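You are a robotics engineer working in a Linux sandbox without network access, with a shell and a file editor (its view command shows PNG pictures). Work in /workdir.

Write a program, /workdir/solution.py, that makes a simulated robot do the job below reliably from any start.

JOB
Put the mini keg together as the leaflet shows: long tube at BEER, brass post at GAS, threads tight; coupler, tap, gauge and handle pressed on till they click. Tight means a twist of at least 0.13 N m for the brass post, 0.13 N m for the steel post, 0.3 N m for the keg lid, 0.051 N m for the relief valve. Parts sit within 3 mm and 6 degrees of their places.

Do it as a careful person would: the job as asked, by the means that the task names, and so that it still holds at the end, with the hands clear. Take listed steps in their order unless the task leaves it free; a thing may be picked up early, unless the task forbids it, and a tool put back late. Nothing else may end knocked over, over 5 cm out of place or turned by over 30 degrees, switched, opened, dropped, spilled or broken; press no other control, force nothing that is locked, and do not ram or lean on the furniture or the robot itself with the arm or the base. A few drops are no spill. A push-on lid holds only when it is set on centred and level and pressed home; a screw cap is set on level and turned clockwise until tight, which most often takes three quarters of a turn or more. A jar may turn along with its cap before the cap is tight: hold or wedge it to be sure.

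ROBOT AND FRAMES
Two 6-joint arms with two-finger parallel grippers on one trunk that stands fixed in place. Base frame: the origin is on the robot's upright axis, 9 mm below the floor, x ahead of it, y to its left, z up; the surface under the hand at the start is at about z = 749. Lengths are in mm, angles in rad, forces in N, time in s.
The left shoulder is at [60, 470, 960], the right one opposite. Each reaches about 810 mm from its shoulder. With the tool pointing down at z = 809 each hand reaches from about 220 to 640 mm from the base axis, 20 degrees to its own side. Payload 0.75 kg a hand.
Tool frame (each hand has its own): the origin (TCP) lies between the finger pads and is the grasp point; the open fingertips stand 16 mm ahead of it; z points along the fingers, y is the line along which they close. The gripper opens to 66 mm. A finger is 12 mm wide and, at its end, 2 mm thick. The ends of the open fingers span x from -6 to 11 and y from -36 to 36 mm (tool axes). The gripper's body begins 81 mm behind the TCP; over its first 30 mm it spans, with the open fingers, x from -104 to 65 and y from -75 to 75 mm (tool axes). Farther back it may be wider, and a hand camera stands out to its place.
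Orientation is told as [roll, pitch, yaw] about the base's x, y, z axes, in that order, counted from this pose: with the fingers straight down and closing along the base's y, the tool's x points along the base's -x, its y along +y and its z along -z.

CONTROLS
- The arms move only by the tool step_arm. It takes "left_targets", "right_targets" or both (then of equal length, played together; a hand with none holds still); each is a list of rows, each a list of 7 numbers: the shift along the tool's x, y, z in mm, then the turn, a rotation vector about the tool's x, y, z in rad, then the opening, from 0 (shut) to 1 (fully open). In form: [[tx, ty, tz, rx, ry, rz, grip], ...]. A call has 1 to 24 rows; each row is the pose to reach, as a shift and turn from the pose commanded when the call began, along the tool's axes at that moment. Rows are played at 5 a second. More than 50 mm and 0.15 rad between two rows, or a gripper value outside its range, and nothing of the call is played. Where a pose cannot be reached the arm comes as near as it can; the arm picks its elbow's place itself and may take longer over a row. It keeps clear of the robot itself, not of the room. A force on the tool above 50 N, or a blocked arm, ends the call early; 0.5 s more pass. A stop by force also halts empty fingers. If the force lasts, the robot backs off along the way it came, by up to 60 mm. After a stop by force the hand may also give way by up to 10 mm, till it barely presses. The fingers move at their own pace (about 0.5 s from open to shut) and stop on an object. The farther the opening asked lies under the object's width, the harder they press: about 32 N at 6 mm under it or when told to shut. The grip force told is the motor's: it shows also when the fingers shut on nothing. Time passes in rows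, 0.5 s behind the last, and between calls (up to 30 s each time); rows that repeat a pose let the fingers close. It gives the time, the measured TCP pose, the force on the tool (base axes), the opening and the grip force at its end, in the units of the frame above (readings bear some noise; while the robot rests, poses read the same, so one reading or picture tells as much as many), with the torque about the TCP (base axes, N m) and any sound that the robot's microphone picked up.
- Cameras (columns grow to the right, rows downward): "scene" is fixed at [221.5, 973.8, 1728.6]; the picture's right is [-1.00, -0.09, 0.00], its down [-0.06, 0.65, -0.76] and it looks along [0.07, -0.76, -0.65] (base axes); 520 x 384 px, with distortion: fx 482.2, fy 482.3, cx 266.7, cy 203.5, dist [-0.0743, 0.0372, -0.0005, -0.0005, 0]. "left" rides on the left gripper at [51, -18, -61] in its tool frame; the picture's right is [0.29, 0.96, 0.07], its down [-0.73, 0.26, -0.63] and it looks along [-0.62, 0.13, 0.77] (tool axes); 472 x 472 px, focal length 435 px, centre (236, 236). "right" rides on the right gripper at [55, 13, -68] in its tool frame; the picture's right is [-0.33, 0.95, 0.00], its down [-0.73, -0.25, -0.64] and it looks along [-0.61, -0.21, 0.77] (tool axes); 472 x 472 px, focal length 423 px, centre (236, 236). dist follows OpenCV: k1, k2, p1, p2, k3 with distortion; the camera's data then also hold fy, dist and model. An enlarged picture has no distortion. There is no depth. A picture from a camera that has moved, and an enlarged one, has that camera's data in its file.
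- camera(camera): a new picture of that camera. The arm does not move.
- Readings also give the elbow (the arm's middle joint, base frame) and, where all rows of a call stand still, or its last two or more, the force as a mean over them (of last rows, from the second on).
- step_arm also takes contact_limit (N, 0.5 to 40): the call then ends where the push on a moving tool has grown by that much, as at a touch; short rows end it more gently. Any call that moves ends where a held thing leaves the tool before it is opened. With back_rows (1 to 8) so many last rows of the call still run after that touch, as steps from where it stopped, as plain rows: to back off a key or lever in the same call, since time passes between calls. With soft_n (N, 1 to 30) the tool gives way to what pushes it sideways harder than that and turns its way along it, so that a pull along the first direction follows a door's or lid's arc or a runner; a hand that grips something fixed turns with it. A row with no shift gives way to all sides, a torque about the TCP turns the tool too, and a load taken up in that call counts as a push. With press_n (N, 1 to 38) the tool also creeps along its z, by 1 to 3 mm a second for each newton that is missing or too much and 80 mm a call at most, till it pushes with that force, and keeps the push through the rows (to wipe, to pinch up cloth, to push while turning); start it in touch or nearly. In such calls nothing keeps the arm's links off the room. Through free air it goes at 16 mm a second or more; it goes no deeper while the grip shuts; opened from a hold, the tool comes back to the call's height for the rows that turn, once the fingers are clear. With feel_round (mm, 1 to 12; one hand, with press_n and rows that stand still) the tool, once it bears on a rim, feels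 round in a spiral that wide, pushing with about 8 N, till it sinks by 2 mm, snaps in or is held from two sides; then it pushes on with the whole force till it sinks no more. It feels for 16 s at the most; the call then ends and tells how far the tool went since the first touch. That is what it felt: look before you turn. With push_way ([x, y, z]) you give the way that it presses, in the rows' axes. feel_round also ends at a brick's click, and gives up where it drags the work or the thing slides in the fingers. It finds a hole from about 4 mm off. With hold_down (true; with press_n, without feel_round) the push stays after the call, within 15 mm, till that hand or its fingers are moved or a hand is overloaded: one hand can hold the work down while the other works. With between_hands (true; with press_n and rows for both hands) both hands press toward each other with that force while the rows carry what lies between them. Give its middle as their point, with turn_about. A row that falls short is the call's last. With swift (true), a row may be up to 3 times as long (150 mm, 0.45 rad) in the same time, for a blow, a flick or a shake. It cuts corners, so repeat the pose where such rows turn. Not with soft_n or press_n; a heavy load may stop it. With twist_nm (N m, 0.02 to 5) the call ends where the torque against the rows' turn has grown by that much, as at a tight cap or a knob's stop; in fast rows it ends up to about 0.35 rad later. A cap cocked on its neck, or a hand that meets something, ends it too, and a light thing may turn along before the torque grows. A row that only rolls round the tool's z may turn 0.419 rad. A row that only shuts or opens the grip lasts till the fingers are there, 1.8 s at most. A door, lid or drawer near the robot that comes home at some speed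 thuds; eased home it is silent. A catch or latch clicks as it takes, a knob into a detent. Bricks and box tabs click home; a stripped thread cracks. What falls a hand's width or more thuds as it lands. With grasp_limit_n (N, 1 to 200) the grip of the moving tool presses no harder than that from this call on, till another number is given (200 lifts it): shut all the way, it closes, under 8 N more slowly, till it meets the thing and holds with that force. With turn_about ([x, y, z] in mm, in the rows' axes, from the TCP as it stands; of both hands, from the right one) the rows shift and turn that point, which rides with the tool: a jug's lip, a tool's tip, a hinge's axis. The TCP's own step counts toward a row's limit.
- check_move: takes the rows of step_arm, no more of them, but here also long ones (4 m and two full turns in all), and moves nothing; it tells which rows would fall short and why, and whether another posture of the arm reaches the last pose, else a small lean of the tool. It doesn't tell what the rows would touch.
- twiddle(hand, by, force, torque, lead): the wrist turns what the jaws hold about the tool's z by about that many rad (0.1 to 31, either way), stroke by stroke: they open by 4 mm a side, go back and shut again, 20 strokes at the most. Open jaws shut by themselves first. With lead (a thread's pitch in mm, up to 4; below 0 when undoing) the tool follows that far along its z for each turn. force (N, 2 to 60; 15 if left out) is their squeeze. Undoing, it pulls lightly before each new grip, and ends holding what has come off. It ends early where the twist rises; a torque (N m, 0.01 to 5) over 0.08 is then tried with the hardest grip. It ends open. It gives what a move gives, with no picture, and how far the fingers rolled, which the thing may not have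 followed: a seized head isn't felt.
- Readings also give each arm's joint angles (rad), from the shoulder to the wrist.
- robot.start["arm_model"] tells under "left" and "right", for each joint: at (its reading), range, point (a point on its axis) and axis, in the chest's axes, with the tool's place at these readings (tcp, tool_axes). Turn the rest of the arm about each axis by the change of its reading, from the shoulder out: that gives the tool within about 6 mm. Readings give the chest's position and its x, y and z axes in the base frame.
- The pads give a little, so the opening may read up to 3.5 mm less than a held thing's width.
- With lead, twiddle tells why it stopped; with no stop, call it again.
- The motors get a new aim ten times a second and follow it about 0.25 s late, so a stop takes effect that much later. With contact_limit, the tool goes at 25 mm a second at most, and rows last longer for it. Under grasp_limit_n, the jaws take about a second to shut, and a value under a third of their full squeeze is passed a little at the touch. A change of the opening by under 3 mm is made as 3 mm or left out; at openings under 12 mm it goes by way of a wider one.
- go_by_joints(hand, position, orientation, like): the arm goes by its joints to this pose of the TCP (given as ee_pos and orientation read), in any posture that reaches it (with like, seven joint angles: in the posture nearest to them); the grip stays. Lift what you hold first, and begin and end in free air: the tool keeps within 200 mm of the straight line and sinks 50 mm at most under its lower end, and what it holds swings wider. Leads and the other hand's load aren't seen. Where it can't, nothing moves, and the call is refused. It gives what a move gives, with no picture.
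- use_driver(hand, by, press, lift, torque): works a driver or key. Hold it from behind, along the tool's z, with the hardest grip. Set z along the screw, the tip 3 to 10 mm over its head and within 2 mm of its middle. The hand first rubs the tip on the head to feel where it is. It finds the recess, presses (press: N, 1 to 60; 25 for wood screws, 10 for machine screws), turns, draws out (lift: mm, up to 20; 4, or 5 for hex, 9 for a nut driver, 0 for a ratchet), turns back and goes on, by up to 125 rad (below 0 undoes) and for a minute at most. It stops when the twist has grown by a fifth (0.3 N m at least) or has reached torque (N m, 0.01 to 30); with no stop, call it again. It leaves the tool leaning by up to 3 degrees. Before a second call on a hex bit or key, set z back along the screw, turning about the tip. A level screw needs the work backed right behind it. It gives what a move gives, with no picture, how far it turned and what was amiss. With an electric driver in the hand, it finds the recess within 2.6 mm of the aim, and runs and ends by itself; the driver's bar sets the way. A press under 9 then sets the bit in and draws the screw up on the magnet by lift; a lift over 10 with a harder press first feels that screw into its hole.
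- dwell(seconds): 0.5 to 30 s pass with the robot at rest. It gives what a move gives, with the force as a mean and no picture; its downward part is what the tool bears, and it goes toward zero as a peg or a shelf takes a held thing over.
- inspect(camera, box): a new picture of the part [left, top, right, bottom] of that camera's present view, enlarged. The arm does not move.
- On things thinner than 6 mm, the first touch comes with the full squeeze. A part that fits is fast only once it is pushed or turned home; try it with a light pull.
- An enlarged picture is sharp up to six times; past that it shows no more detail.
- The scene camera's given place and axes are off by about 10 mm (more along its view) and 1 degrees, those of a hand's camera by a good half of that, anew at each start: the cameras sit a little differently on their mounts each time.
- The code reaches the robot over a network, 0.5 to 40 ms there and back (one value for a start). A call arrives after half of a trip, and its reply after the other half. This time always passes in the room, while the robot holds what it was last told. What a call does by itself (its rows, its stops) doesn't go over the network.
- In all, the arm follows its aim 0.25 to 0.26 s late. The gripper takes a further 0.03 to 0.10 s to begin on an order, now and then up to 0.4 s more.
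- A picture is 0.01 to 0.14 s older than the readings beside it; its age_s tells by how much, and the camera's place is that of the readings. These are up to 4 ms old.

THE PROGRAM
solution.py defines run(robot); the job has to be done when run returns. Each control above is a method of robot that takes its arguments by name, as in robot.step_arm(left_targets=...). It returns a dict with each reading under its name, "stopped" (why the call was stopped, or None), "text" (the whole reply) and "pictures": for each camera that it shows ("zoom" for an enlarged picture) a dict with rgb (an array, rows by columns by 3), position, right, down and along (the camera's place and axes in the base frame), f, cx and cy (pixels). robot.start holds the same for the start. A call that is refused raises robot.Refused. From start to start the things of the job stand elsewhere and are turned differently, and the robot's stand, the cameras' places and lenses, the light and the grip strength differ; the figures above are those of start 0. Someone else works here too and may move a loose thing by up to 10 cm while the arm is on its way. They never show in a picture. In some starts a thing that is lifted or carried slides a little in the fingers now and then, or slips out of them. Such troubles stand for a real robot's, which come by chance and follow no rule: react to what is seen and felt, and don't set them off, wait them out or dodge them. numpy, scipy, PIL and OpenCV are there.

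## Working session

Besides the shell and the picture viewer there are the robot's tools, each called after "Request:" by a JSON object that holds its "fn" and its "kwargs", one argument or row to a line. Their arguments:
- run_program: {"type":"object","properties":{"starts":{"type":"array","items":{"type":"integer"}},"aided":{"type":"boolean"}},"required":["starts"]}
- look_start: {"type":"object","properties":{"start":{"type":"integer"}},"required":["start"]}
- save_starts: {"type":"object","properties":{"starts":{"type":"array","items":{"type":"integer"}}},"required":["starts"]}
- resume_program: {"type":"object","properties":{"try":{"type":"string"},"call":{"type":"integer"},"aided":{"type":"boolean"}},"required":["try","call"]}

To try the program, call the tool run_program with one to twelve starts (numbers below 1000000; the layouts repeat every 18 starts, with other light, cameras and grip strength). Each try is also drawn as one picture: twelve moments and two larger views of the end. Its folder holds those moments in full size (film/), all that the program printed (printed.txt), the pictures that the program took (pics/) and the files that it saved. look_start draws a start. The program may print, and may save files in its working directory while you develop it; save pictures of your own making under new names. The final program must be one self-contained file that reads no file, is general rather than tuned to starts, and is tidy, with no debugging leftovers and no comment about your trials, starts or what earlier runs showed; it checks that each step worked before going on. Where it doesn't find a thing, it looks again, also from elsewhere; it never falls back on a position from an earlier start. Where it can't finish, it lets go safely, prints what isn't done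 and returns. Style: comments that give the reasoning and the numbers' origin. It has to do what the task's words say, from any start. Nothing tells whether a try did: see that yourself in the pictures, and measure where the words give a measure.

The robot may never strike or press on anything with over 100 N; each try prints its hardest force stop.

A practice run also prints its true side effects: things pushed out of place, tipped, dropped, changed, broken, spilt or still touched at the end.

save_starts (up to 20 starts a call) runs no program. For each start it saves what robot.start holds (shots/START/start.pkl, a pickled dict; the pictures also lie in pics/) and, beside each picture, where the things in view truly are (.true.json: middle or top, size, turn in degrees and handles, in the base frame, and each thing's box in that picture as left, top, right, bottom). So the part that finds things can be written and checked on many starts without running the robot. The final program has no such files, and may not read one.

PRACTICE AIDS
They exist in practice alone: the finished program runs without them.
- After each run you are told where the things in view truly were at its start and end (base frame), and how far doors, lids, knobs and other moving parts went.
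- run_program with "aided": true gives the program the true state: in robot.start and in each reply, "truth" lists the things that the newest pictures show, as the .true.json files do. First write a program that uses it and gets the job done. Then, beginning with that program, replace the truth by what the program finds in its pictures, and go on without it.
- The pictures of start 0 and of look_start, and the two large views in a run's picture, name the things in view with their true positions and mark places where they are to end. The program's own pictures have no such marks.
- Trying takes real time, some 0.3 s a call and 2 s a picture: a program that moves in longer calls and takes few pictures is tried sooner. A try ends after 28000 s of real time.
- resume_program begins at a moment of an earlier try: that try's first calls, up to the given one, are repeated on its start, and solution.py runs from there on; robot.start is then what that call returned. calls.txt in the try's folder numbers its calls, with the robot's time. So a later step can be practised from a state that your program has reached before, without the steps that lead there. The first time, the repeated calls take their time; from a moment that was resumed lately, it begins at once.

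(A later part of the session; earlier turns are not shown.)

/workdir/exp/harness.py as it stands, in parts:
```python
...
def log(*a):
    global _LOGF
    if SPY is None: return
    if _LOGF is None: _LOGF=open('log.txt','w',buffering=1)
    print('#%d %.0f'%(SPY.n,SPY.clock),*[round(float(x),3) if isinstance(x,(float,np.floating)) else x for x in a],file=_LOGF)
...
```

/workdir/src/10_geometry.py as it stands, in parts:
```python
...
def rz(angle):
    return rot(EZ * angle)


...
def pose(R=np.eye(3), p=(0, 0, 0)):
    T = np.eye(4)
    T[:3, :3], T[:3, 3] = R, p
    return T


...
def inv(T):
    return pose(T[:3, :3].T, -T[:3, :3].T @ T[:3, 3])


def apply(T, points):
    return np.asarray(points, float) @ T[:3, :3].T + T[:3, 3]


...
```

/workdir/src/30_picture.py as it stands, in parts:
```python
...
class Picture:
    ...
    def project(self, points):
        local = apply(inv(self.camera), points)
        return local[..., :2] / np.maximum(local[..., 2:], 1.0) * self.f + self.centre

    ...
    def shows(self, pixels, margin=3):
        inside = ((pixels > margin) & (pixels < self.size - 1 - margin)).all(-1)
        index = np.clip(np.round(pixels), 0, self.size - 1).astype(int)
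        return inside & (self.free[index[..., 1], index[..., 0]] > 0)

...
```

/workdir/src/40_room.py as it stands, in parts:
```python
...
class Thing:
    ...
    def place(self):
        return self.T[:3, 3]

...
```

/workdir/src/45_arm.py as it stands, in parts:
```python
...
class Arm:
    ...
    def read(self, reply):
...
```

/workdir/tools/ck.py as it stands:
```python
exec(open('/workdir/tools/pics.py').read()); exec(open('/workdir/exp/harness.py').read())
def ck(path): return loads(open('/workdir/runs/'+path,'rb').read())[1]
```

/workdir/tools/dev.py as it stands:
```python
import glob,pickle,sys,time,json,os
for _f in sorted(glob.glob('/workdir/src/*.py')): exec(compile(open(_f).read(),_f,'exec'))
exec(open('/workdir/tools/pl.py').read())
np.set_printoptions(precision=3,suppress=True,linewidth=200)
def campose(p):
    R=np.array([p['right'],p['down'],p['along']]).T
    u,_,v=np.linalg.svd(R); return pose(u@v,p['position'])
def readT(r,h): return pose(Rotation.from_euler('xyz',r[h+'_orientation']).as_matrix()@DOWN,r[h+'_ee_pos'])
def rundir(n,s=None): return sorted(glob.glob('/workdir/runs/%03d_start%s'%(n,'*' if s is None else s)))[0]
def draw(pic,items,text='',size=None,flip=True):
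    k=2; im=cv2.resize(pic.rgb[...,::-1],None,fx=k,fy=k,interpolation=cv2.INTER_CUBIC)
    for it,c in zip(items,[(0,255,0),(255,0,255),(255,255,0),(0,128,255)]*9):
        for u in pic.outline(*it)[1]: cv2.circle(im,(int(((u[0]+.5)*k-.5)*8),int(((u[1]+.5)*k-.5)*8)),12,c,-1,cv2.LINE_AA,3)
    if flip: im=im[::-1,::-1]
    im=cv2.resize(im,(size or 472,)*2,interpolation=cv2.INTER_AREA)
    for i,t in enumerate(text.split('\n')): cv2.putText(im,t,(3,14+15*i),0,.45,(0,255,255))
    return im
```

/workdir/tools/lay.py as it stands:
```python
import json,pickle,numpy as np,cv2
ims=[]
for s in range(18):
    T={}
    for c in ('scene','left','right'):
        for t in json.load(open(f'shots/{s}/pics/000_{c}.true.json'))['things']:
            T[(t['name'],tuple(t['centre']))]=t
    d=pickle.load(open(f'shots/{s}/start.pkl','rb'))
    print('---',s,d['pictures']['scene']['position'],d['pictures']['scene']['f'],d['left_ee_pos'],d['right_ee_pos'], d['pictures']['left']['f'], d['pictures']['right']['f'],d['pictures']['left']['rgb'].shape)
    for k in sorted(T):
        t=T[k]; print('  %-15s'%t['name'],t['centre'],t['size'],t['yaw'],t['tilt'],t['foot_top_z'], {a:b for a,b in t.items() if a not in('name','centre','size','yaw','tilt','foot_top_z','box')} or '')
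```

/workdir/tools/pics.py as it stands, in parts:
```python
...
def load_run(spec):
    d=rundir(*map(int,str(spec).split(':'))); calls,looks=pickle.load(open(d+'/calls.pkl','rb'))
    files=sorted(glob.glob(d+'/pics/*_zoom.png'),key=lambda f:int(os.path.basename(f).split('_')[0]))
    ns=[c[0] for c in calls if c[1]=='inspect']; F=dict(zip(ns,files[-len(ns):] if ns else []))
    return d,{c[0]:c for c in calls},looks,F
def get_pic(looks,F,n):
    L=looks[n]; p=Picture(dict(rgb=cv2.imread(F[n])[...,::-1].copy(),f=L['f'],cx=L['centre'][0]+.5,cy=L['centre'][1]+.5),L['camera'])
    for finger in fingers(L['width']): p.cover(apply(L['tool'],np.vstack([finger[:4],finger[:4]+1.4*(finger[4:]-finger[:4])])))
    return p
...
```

Request:
{"fn": "run_program", "kwargs": {
  "starts": [0,1,2,3,4,5,6,7,8],
  "aided": true
}}

```text
start 0: the program ran to its end; ended at 188 s after 117 calls; force stops 0; side effects: none; picture: runs/032_start0/film.png
truly, at the start (base frame, mm): mini keg middle [440.0, -117.0, 830.0], turned -115.0 degrees; short gas tube middle [617.0, 46.0, 772.0], turned -85.0 degrees; poppet middle [507.0, 101.0, 785.0], turned 74.0 degrees; long dip tube middle [471.0, 200.0, 825.0], turned -150.0 degrees; poppet middle [525.0, 52.0, 785.0], turned 25.0 degrees; lid seal middle [447.0, -370.0, 769.0], turned -97.0 degrees; brass post middle [279.0, 132.0, 760.0], turned -163.0 degrees; gas coupler middle [519.0, -444.0, 761.0], turned 103.0 degrees; steel post middle [264.0, 30.0, 760.0], turned 171.0 degrees; beer tap middle [270.0, -129.0, 759.0], turned 132.0 degrees; keg lid middle [285.0, 212.0, 761.0], turned 82.0 degrees; relief valve middle [448.0, 286.0, 758.0], turned -124.0 degrees; pressure gauge middle [558.0, -328.0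, 758.0], turned 26.0 degrees; tap handle middle [384.0, -333.0, 759.0], turned 155.0 degrees; tube rack middle [499.0, 124.0, 764.0], turned -70.0 degrees; drying board middle [438.0, -436.0, 759.0], turned -97.0 degrees
truly, at the end (base frame, mm): mini keg middle [440.0, -117.0, 830.0], turned -115.0 degrees; short gas tube middle [617.0, 46.0, 772.0], turned -85.0 degrees; poppet middle [507.0, 101.0, 785.0], turned 74.0 degrees; long dip tube middle [471.0, 200.0, 825.0], turned -150.0 degrees; poppet middle [525.0, 52.0, 785.0], turned 25.0 degrees; lid seal middle [447.0, -370.0, 769.0], turned -97.0 degrees; brass post middle [279.0, 132.0, 760.0], turned -163.0 degrees; gas coupler middle [519.0, -444.0, 761.0], turned 103.0 degrees; steel post middle [264.0, 30.0, 760.0], turned 171.0 degrees; keg lid middle [285.0, 212.0, 761.0], turned 82.0 degrees; relief valve middle [448.0, 286.0, 758.0], turned -124.0 degrees; pressure gauge middle [558.0, -328.0, 758.0], turned 26.0 degrees; tap handle middle [384.0, -333.0, 759.0], turned 155.0 degrees; drying board middle [438.0, -436.0, 759.0], turned -97.0 degrees
calls 117 clock 188.0 cpu 12 wall 119

start 1: the program ran to its end; ended at 209 s after 122 calls; force stops 0; side effects: none; picture: runs/032_start1/film.png
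truly, at the start (base frame, mm): mini keg middle [402.0, -98.0, 826.0], turned -84.0 degrees; short gas tube middle [643.0, 76.0, 764.0], turned 89.0 degrees; poppet middle [585.0, 1.0, 778.0], turned -24.0 degrees; long dip tube middle [574.0, 113.0, 821.0], turned 50.0 degrees; poppet middle [591.0, -55.0, 778.0], turned 49.0 degrees; lid seal middle [477.0, -346.0, 761.0], turned -91.0 degrees; brass post middle [378.0, 120.0, 751.0], turned 166.0 degrees; gas coupler middle [390.0, -596.0, 753.0], turned -70.0 degrees; steel post middle [285.0, 48.0, 751.0], turned -103.0 degrees; beer tap middle [266.0, -339.0, 750.0], turned 38.0 degrees; keg lid middle [420.0, 279.0, 753.0], turned 59.0 degrees; relief valve middle [406.0, 55.0, 750.0], turned 114.0 degrees; pressure gauge middle [549.0, -478.0, 749.0], turned -138.0 degrees; tap handle middle [266.0, -436.0, 750.0], turned 125.0 degrees; tube rack middle [583.0, 26.0, 755.0], turned -84.0 degrees
truly, at the end (base frame, mm): mini keg middle [402.0, -98.0, 826.0], turned -84.0 degrees; short gas tube middle [643.0, 76.0, 764.0], turned 89.0 degrees; poppet middle [585.0, 1.0, 778.0], turned -24.0 degrees; long dip tube middle [574.0, 113.0, 821.0], turned 50.0 degrees; poppet middle [591.0, -55.0, 778.0], turned 49.0 degrees; lid seal middle [477.0, -346.0, 761.0], turned -91.0 degrees; brass post middle [378.0, 120.0, 751.0], turned 166.0 degrees; gas coupler middle [390.0, -596.0, 753.0], turned -70.0 degrees; beer tap middle [266.0, -339.0, 750.0], turned 38.0 degrees; keg lid middle [420.0, 279.0, 753.0], turned 59.0 degrees; relief valve middle [406.0, 55.0, 750.0], turned 114.0 degrees; pressure gauge middle [549.0, -478.0, 749.0], turned -138.0 degrees; tap handle middle [266.0, -436.0, 750.0],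 turned 125.0 degrees; drying board middle [476.0, -418.0, 750.0], turned -91.0 degrees
calls 122 clock 208.8 cpu 12 wall 124

start 2: the program ran to its end; ended at 204 s after 121 calls; force stops 0; side effects: none; picture: runs/032_start2/film.png
truly, at the start (base frame, mm): mini keg middle [411.0, -19.0, 812.0], turned -140.0 degrees; short gas tube middle [456.0, 328.0, 758.0], turned -140.0 degrees; long dip tube middle [467.0, 380.0, 807.0], turned 155.0 degrees; lid seal middle [506.0, -168.0, 751.0], turned -94.0 degrees; brass post middle [351.0, 130.0, 742.0], turned -147.0 degrees; gas coupler middle [253.0, -197.0, 744.0], turned 154.0 degrees; steel post middle [297.0, 156.0, 742.0], turned -178.0 degrees; beer tap middle [296.0, -329.0, 742.0], turned -23.0 degrees; relief valve middle [521.0, -306.0, 750.0], turned -67.0 degrees; pressure gauge middle [270.0, 281.0, 740.0], turned -55.0 degrees; tap handle middle [490.0, -418.0, 741.0], turned -20.0 degrees; tube rack middle [450.0, 300.0, 746.0], turned -102.0 degrees; drying board middle [501.0, -235.0, 741.0], turned -94.0 degrees
truly, at the end (base frame, mm): mini keg middle [411.0, -19.0, 812.0], turned -140.0 degrees; short gas tube middle [456.0, 328.0, 758.0], turned -140.0 degrees; long dip tube middle [467.0, 380.0, 807.0], turned 155.0 degrees; lid seal middle [506.0, -168.0, 751.0], turned -94.0 degrees; brass post middle [351.0, 130.0, 742.0], turned -147.0 degrees; gas coupler middle [253.0, -197.0, 744.0], turned 154.0 degrees; steel post middle [297.0, 156.0, 742.0], turned -178.0 degrees; beer tap middle [296.0, -329.0, 742.0], turned -23.0 degrees; relief valve middle [521.0, -306.0, 750.0], turned -67.0 degrees; pressure gauge middle [270.0, 281.0, 740.0],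 turned -55.0 degrees; tap handle middle [490.0, -418.0, 741.0], turned -20.0 degrees; tube rack middle [450.0, 300.0, 746.0], turned -102.0 degrees
calls 121 clock 203.6 cpu 12 wall 125

start 3: the program ran to its end; ended at 207 s after 122 calls; force stops 0; side effects: none; picture: runs/032_start3/film.png
truly, at the start (base frame, mm): mini keg middle [530.0, 7.0, 839.0], turned 52.0 degrees; short gas tube middle [607.0, 233.0, 774.0], turned -171.0 degrees; poppet middle [523.0, 223.0, 789.0], turned -32.0 degrees; long dip tube middle [530.0, 340.0, 833.0], turned 154.0 degrees; poppet middle [520.0, 164.0, 789.0], turned -31.0 degrees; lid seal middle [497.0, -219.0, 771.0], turned -77.0 degrees; brass post middle [322.0, 40.0, 760.0], turned -82.0 degrees; gas coupler middle [644.0, -375.0, 762.0], turned -92.0 degrees; steel post middle [344.0, 253.0, 760.0], turned -81.0 degrees; beer tap middle [320.0, -139.0, 760.0], turned -30.0 degrees; keg lid middle [539.0, 455.0, 762.0], turned 109.0 degrees; relief valve middle [394.0, 242.0, 759.0], turned -60.0 degrees; pressure gauge middle [384.0, -234.0, 758.0], turned -19.0 degrees; tap handle middle [452.0, -369.0, 760.0], turned -119.0 degrees; drying board middle [514.0, -292.0, 759.0], turned -77.0 degrees; tube rack middle [525.0, 250.0, 765.0], turned -93.0 degrees
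truly, at the end (base frame, mm): mini keg middle [530.0, 7.0, 839.0], turned 52.0 degrees; short gas tube middle [607.0, 233.0, 774.0], turned -171.0 degrees; poppet middle [523.0, 223.0, 789.0], turned -32.0 degrees; long dip tube middle [530.0, 340.0, 833.0], turned 154.0 degrees; poppet middle [520.0, 164.0, 789.0], turned -31.0 degrees; lid seal middle [497.0, -219.0, 771.0], turned -77.0 degrees; brass post middle [322.0, 40.0, 760.0], turned -82.0 degrees; gas coupler middle [644.0, -375.0, 762.0], turned -92.0 degrees; steel post middle [344.0, 253.0, 760.0], turned -81.0 degrees; beer tap middle [320.0, -139.0, 760.0], turned -30.0 degrees; keg lid middle [539.0, 455.0, 762.0], turned 109.0 degrees; relief valve middle [394.0, 242.0, 759.0], turned -60.0 degrees; pressure gauge middle [384.0, -234.0, 758.0], turned -19.0 degrees; tap handle middle [452.0, -369.0, 760.0], turned -119.0 degrees; drying board middle [514.0, -292.0, 759.0], turned -77.0 degrees; tube rack middle [525.0, 250.0, 765.0], turned -93.0 degrees
calls 122 clock 207.0 cpu 12 wall 123

start 4: the program ran to its end; ended at 196 s after 119 calls; force stops 0; side effects: none; picture: runs/032_start4/film.png
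truly, at the start (base frame, mm): mini keg middle [507.0, 41.0, 814.0], turned -4.0 degrees; short gas tube middle [546.0, 306.0, 754.0], turned -67.0 degrees; poppet middle [493.0, 278.0, 768.0], turned -135.0 degrees; long dip tube middle [463.0, 382.0, 809.0], turned -6.0 degrees; poppet middle [508.0, 226.0, 768.0], turned 69.0 degrees; lid seal middle [486.0, -159.0, 751.0], turned -88.0 degrees; brass post middle [400.0, 331.0, 742.0], turned 146.0 degrees; gas coupler middle [458.0, -403.0, 744.0], turned -2.0 degrees; steel post middle [326.0, 141.0, 742.0], turned -68.0 degrees; beer tap middle [581.0, -227.0, 741.0], turned 82.0 degrees; keg lid middle [289.0, 404.0, 744.0], turned 165.0 degrees; relief valve middle [437.0, 480.0, 741.0], turned 175.0 degrees; pressure gauge middle [565.0, -409.0, 740.0], turned -141.0 degrees; tap handle middle [411.0, -267.0, 741.0], turned -58.0 degrees; drying board middle [489.0, -228.0, 741.0], turned -88.0 degrees; tube rack middle [486.0, 302.0, 746.0], turned -74.0 degrees
truly, at the end (base frame, mm): mini keg middle [507.0, 41.0, 814.0], turned -4.0 degrees; short gas tube middle [546.0, 306.0, 754.0], turned -67.0 degrees; poppet middle [493.0, 278.0, 768.0], turned -135.0 degrees; long dip tube middle [463.0, 382.0, 809.0], turned -6.0 degrees; poppet middle [508.0, 226.0, 768.0], turned 69.0 degrees; brass post middle [400.0, 331.0, 742.0], turned 146.0 degrees; gas coupler middle [458.0, -403.0, 744.0], turned -2.0 degrees; steel post middle [326.0, 141.0, 742.0], turned -68.0 degrees; beer tap middle [581.0, -227.0, 741.0], turned 82.0 degrees; keg lid middle [289.0, 404.0, 744.0], turned 165.0 degrees; relief valve middle [437.0, 480.0, 741.0], turned 175.0 degrees; pressure gauge middle [565.0, -409.0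, 740.0], turned -141.0 degrees; tap handle middle [411.0, -267.0, 741.0], turned -58.0 degrees; tube rack middle [486.0, 302.0, 746.0], turned -74.0 degrees; drying board middle [489.0, -228.0, 741.0], turned -88.0 degrees
calls 119 clock 195.5 cpu 12 wall 116

start 5: the program ran to its end; ended at 216 s after 123 calls; force stops 0; side effects: none; picture: runs/032_start5/film.png
truly, at the start (base frame, mm): mini keg middle [319.0, 143.0, 825.0], turned -105.0 degrees; short gas tube middle [305.0, 414.0, 761.0], turned 95.0 degrees; poppet middle [590.0, 301.0, 776.0], turned -106.0 degrees; long dip tube middle [630.0, 409.0, 819.0], turned 53.0 degrees; poppet middle [570.0, 248.0, 776.0], turned -50.0 degrees; lid seal middle [413.0, -66.0, 758.0], turned -99.0 degrees; brass post middle [459.0, 320.0, 748.0], turned -123.0 degrees; gas coupler middle [258.0, -29.0, 750.0], turned -165.0 degrees; steel post middle [457.0, 424.0, 748.0], turned 66.0 degrees; beer tap middle [337.0, -323.0, 748.0], turned -23.0 degrees; keg lid middle [283.0, 521.0, 750.0], turned 162.0 degrees; relief valve middle [256.0, 336.0, 747.0], turned -4.0 degrees; pressure gauge middle [338.0, -110.0, 746.0], turned 74.0 degrees; tap handle middle [485.0, -157.0, 748.0], turned -169.0 degrees; drying board middle [401.0, -139.0, 747.0], turned -99.0 degrees
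truly, at the end (base frame, mm): mini keg middle [319.0, 143.0, 825.0], turned -105.0 degrees; short gas tube middle [305.0, 414.0, 761.0], turned 95.0 degrees; poppet middle [590.0, 301.0, 776.0], turned -106.0 degrees; long dip tube middle [630.0, 409.0, 819.0], turned 53.0 degrees; poppet middle [570.0, 248.0, 776.0], turned -50.0 degrees; lid seal middle [413.0, -66.0, 758.0], turned -99.0 degrees; brass post middle [459.0, 320.0, 748.0], turned -123.0 degrees; gas coupler middle [258.0, -29.0, 750.0], turned -165.0 degrees; steel post middle [457.0, 424.0, 748.0], turned 66.0 degrees; beer tap middle [337.0, -323.0, 748.0], turned -23.0 degrees; relief valve middle [256.0, 336.0, 747.0], turned -4.0 degrees; pressure gauge middle [338.0, -110.0, 746.0], turned 74.0 degrees; tap handle middle [485.0, -157.0, 748.0], turned -169.0 degrees
calls 123 clock 215.5 cpu 12 wall 132

start 6: the program ran to its end; ended at 197 s after 114 calls; force stops 0; side effects: none; picture: runs/032_start6/film.png
truly, at the start (base frame, mm): mini keg middle [397.0, -79.0, 828.0], turned -3.0 degrees; short gas tube middle [527.0, 195.0, 766.0], turned 8.0 degrees; poppet middle [565.0, 129.0, 781.0], turned 128.0 degrees; long dip tube middle [571.0, 241.0, 823.0], turned -124.0 degrees; poppet middle [562.0, 73.0, 781.0], turned -177.0 degrees; lid seal middle [537.0, -373.0, 763.0], turned -93.0 degrees; brass post middle [310.0, 89.0, 753.0], turned 19.0 degrees; gas coupler middle [416.0, -289.0, 755.0], turned -106.0 degrees; steel post middle [635.0, -108.0, 753.0], turned 69.0 degrees; beer tap middle [316.0, -262.0, 753.0], turned 151.0 degrees; keg lid middle [345.0, 282.0, 755.0], turned 112.0 degrees; relief valve middle [354.0, 178.0, 752.0], turned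 122.0 degrees; pressure gauge middle [526.0, -263.0, 751.0], turned -111.0 degrees; tap handle middle [399.0, -420.0, 753.0], turned 176.0 degrees; tube rack middle [566.0, 154.0, 758.0], turned -93.0 degrees; drying board middle [533.0, -444.0, 752.0], turned -93.0 degrees
truly, at the end (base frame, mm): mini keg middle [397.0, -79.0, 828.0], turned -3.0 degrees; short gas tube middle [527.0, 195.0, 766.0], turned 8.0 degrees; poppet middle [565.0, 129.0, 781.0], turned 128.0 degrees; long dip tube middle [571.0, 241.0, 823.0], turned -124.0 degrees; poppet middle [562.0, 73.0, 781.0], turned -177.0 degrees; lid seal middle [537.0, -373.0, 763.0], turned -93.0 degrees; brass post middle [310.0, 89.0, 753.0], turned 19.0 degrees; gas coupler middle [416.0, -289.0, 755.0], turned -106.0 degrees; steel post middle [635.0, -108.0, 753.0], turned 69.0 degrees; beer tap middle [316.0, -262.0, 753.0], turned 151.0 degrees; keg lid middle [345.0, 282.0, 755.0], turned 112.0 degrees; relief valve middle [354.0, 178.0, 752.0], turned 122.0 degrees; pressure gauge middle [526.0, -263.0, 751.0], turned -111.0 degrees; tap handle middle [399.0, -420.0, 753.0], turned 176.0 degrees; drying board middle [533.0, -444.0, 752.0], turned -93.0 degrees
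calls 114 clock 196.9 cpu 12 wall 118

start 7: the program ran to its end; ended at 213 s after 120 calls; force stops 0; side effects: none; picture: runs/032_start7/film.png
truly, at the start (base frame, mm): mini keg middle [319.0, 37.0, 825.0], turned -175.0 degrees; short gas tube middle [326.0, 323.0, 760.0], turned 88.0 degrees; poppet middle [557.0, 260.0, 775.0], turned 30.0 degrees; long dip tube middle [535.0, 376.0, 819.0], turned -54.0 degrees; poppet middle [568.0, 203.0, 775.0], turned -33.0 degrees; lid seal middle [486.0, -172.0, 757.0], turned -75.0 degrees; brass post middle [372.0, 235.0, 753.0], turned -105.0 degrees; gas coupler middle [567.0, 59.0, 749.0], turned 172.0 degrees; steel post middle [432.0, 257.0, 747.0], turned -74.0 degrees; beer tap middle [317.0, -358.0, 746.0], turned 79.0 degrees; keg lid middle [316.0, 408.0, 748.0], turned -104.0 degrees; relief valve middle [324.0, 239.0, 745.0], turned -104.0 degrees; pressure gauge middle [415.0, -196.0, 745.0], turned -71.0 degrees; tap handle middle [413.0, -127.0, 746.0], turned 151.0 degrees; tube rack middle [552.0, 287.0, 751.0], turned -79.0 degrees; drying board middle [505.0, -244.0, 746.0], turned -75.0 degrees
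truly, at the end (base frame, mm): mini keg middle [319.0, 37.0, 825.0], turned -175.0 degrees; short gas tube middle [326.0, 323.0, 760.0], turned 88.0 degrees; poppet middle [557.0, 260.0, 775.0], turned 30.0 degrees; long dip tube middle [535.0, 376.0, 819.0], turned -54.0 degrees; poppet middle [568.0, 203.0, 775.0], turned -33.0 degrees; lid seal middle [486.0, -172.0, 757.0], turned -75.0 degrees; brass post middle [372.0, 235.0, 753.0], turned -105.0 degrees; gas coupler middle [567.0, 59.0, 749.0], turned 172.0 degrees; steel post middle [432.0, 257.0, 747.0], turned -74.0 degrees; beer tap middle [317.0, -358.0, 746.0], turned 79.0 degrees; keg lid middle [316.0, 408.0, 748.0], turned -104.0 degrees; relief valve middle [324.0, 239.0, 745.0], turned -104.0 degrees; pressure gauge middle [415.0, -196.0, 745.0], turned -71.0 degrees; tap handle middle [413.0, -127.0, 746.0], turned 151.0 degrees; tube rack middle [552.0, 287.0, 751.0], turned -79.0 degrees; drying board middle [505.0, -244.0, 746.0], turned -75.0 degrees
calls 120 clock 212.6 cpu 12 wall 126

start 8: the program ran to its end; ended at 209 s after 119 calls; force stops 0; side effects: none; picture: runs/032_start8/film.png
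truly, at the start (base frame, mm): mini keg middle [425.0, -139.0, 815.0], turned 12.0 degrees; short gas tube middle [660.0, 63.0, 756.0], turned -74.0 degrees; poppet middle [480.0, 142.0, 770.0], turned -61.0 degrees; long dip tube middle [562.0, 210.0, 810.0], turned -108.0 degrees; poppet middle [439.0, 107.0, 770.0], turned -113.0 degrees; lid seal middle [411.0, -343.0, 753.0], turned -105.0 degrees; brass post middle [297.0, -19.0, 744.0], turned 100.0 degrees; gas coupler middle [489.0, -357.0, 746.0], turned -112.0 degrees; steel post middle [389.0, 76.0, 744.0], turned -150.0 degrees; beer tap middle [462.0, -497.0, 743.0], turned -24.0 degrees; keg lid middle [410.0, 276.0, 745.0], turned -97.0 degrees; relief valve middle [292.0, 93.0, 743.0], turned 34.0 degrees; pressure gauge middle [246.0, -586.0, 742.0], turned 53.0 degrees; tap handle middle [409.0, -556.0, 743.0], turned -43.0 degrees; drying board middle [393.0, -408.0, 743.0], turned -105.0 degrees; tube rack middle [499.0, 157.0, 748.0], turned -140.0 degrees
truly, at the end (base frame, mm): mini keg middle [425.0, -139.0, 815.0], turned 12.0 degrees; short gas tube middle [660.0, 63.0, 756.0], turned -74.0 degrees; poppet middle [480.0, 142.0, 770.0], turned -61.0 degrees; long dip tube middle [562.0, 210.0, 810.0], turned -108.0 degrees; poppet middle [439.0, 107.0, 770.0], turned -113.0 degrees; lid seal middle [411.0, -343.0, 753.0], turned -105.0 degrees; brass post middle [297.0, -19.0, 744.0], turned 100.0 degrees; gas coupler middle [489.0, -357.0, 746.0], turned -112.0 degrees; steel post middle [389.0, 76.0, 744.0], turned -150.0 degrees; beer tap middle [462.0, -497.0, 743.0], turned -24.0 degrees; keg lid middle [410.0, 276.0, 745.0], turned -97.0 degrees; relief valve middle [292.0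, 93.0, 743.0], turned 34.0 degrees; pressure gauge middle [246.0, -586.0, 742.0], turned 53.0 degrees; tap handle middle [409.0, -556.0, 743.0], turned -43.0 degrees; drying board middle [393.0, -408.0, 743.0], turned -105.0 degrees; mini keg leaflet middle [654.0, -538.0, 874.0], turned -100.0 degrees
calls 119 clock 209.4 cpu 12 wall 128
```

```bash
cd /workdir; grep -h "cal \|fingers" runs/032_start*/log.txt | cut -c1-90 | awk 'NR%3==0'; grep -h "SURVEY\|KEGV" runs/032_start6/log.txt | awk '{printf "%s ",$1}'; python3 tools/pics.py 32:6 4 400 83-114
```

```text
#89 147 cal 1.003 749.092 [ 437.384 -119.105  893.116] 0.859
#16 10 fingers 0.879 [-4.332 -2.305 -1.485  0.01  -0.    -0.005]
#9 4 fingers 0.934 [-4.47   1.076  4.068  0.004  0.003 -0.004]
#94 164 CHECKPOINT cal 94
#94 165 cal 1.126 747.572 [533.63   10.804 909.213] 0.755
#16 10 fingers 0.892 [-3.032 -5.49   3.399 -0.005  0.     0.005]
#9 4 fingers 0.885 [ 0.65   1.315  8.717 -0.004  0.003 -0.001]
#96 174 CHECKPOINT cal 96
#86 156 cal 1.076 742.0 [397.976 -83.528 896.47 ] 0.764
#16 10 fingers 0.939 [-4.784 -3.258 -3.058 -0.003  0.009  0.   ]
#9 6 fingers 0.917 [ 2.961 -1.6   -4.442  0.006  0.019 -0.011]
#92 169 CHECKPOINT cal 92
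#18 #21 #89 #91 #93 #95 #97 #99 #102 #104 #106 #108 #110 #112 13
```

View /tmp/m.png

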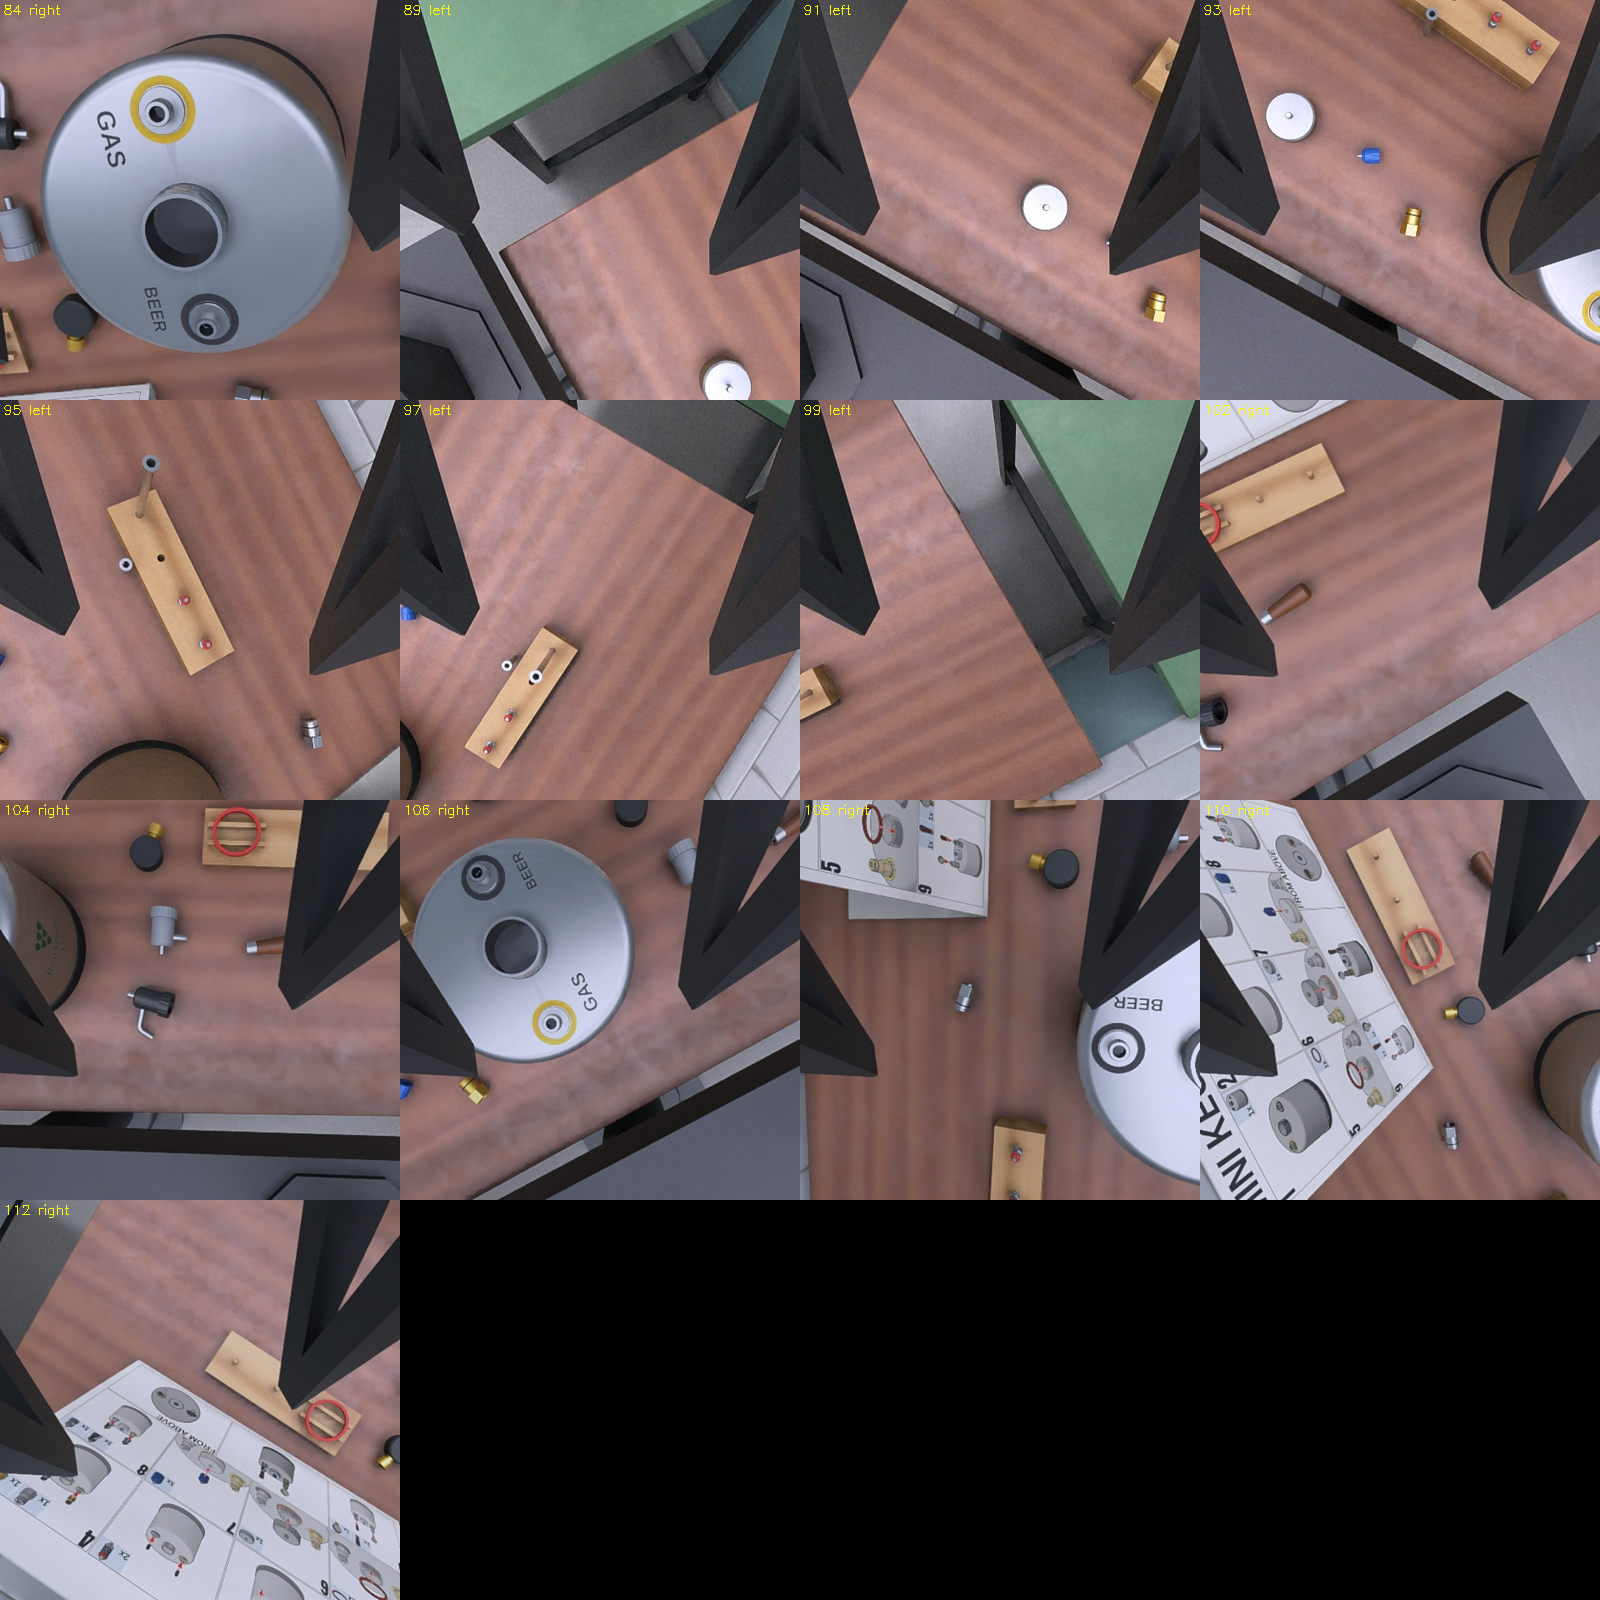

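```bash
cd /workdir && cat > tools/sv.py <<'E'
exec(open('/workdir/tools/ck.py').read()); exec(open('/workdir/exp/lay.py').read())
def survey_data(run,s,tag='SURVEY'):
    d,C,looks,F=load_run('%d:%d'%(run,s)); room=ck(os.path.basename(d)+'/ck_survey.pkl')
    ns=[int(l.split()[0][1:]) for l in open(d+'/log.txt') if tag in l]
    room.things=[t for t in room.things if t.name not in('clutter','back')]
    return room,[get_pic(looks,F,n) for n in ns]
E
cat > /tmp/a.py <<'E'
exec(open('/workdir/tools/sv.py').read())
ims=[]
for s in range(9):
    room,P=survey_data(32,s)
    X,Y=np.meshgrid(np.arange(900,100,-3.),np.arange(800,-800,-3.),indexing='ij'); G=np.stack([X,Y,0*X+room.table+5],-1)
    W=[]
    for p in P:
        u=p.project(G); w=cv2.remap(p.rgb,u.astype(np.float32),None,cv2.INTER_LINEAR).astype(float); w[~p.shows(u)]=np.nan; W.append(w)
    ims.append(np.nan_to_num(np.nanmedian(W,0))[...,::-1].astype(np.uint8))
cv2.imwrite('/tmp/m.png',np.vstack([np.hstack(ims[i:i+3]) for i in(0,3,6)]))
E
python3 /tmp/a.py 2>/dev/null
```

```text
(no output)
```

View /tmp/m.png

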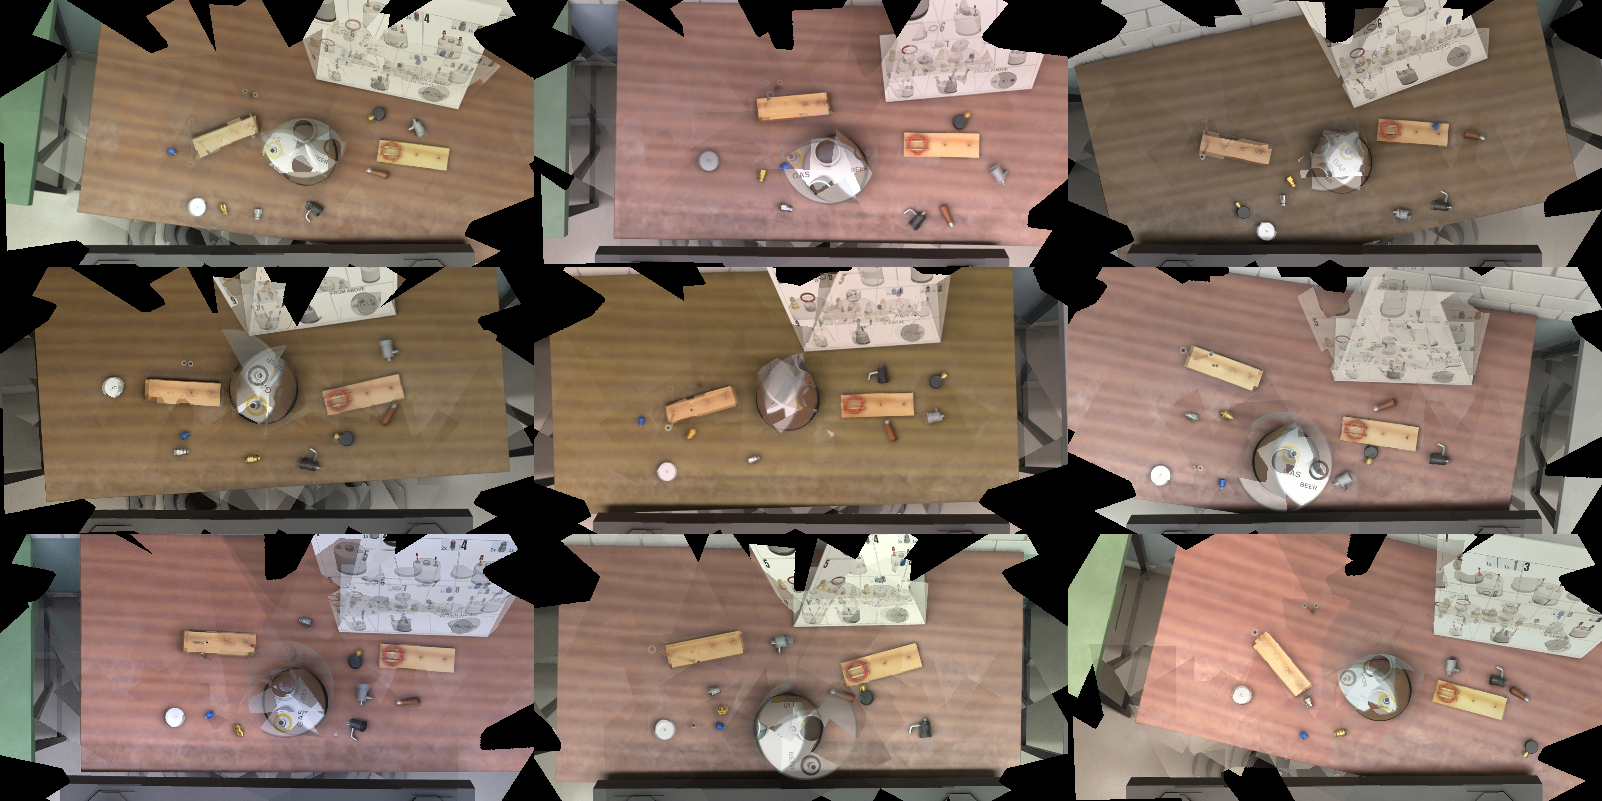

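```bash
cd /workdir && cat > /tmp/a.py <<'E'
exec(open('/workdir/tools/sv.py').read())
ims=[]
for s in (6,3):
    room,P=survey_data(32,s); k=[t for t in LAY[s] if t['name']=='mini keg'][0]; off=room.keg.place[:2]-k['centre'][:2]; row=[]
    for name,z in(('drying board',15),('tube rack',28.7)):
        t=[t for t in LAY[s] if t['name']==name][0]; T=pose(rz(np.radians(t['yaw'])),np.r_[t['centre'][:2]+off,room.table])
        X,Y=np.meshgrid(np.arange(-120,120,1/3),np.arange(45,-45,-1/3)); G=apply(T,np.stack([X,Y,0*X+z],-1)*room.scale)
        p=max(P,key=lambda p:p.shows(p.project(G[::9,::9])).mean()); w=cv2.remap(p.rgb,p.project(G).astype(np.float32),None,cv2.INTER_CUBIC)[...,::-1].copy()
        for x in range(0,720,30): w[:8 if x%150!=60 else 16,x]=255
        for y in range(15,270,30): w[y,:8]=255
        row.append(w); print(name,apply(inv(T),p.eye)/room.scale,np.array(t['size'])/room.scale)
    ims.append(np.hstack(row))
cv2.imwrite('/tmp/m.png',np.vstack(ims))
for s in LAY:
    r=[t for t in LAY[s] if t['name']=='tube rack']
    if r and s<5:
        t=r[0]; sc=t['size'][0]/200.7; T=pose(rz(np.radians(t['yaw'])),np.r_[t['centre'][:2],t['foot_top_z'][0]]); print([(u['name'][:4],(apply(inv(T),np.r_[u['centre'][:2],u['foot_top_z'][0]])/sc).round(0)) for u in LAY[s] if u['name'] in('poppet','long dip tube','short gas tube')])
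E
python3 /tmp/a.py
```

```text
drying board [-111.856   21.226  474.137] [209.167  66.933  18.593]
tube rack [ 13.337 -72.07  384.458] [199.87   56.707  28.819]
drying board [ 53.502  32.356 451.76 ] [208.771  66.629  18.656]
tube rack [-44.901  52.453 381.543] [199.887  56.857  28.428]
[('shor', array([113.,  84.,   0.])), ('popp', array([24., -0., 23.])), ('long', array([-81.,  -0.,   4.])), ('popp', array([76., -0., 23.]))]
[('shor', array([-40.,  60.,   0.])), ('popp', array([23., -1., 22.])), ('long', array([-81.,   0.,   4.])), ('popp', array([76., -0., 22.]))]
[('shor', array([-29.,   0.,   4.])), ('long', array([-82.,  -0.,   4.])), ('popp', array([24., -0., 23.])), ('popp', array([77., -0., 23.]))]
[('shor', array([11., 74.,  0.])), ('popp', array([24., -1., 22.])), ('long', array([-80.,   0.,   4.])), ('popp', array([77., -0., 22.]))]
[('shor', array([12., 57.,  0.])), ('popp', array([24.,  0., 23.])), ('long', array([-81.,  -0.,   4.])), ('popp', array([77.,  0., 23.]))]
```

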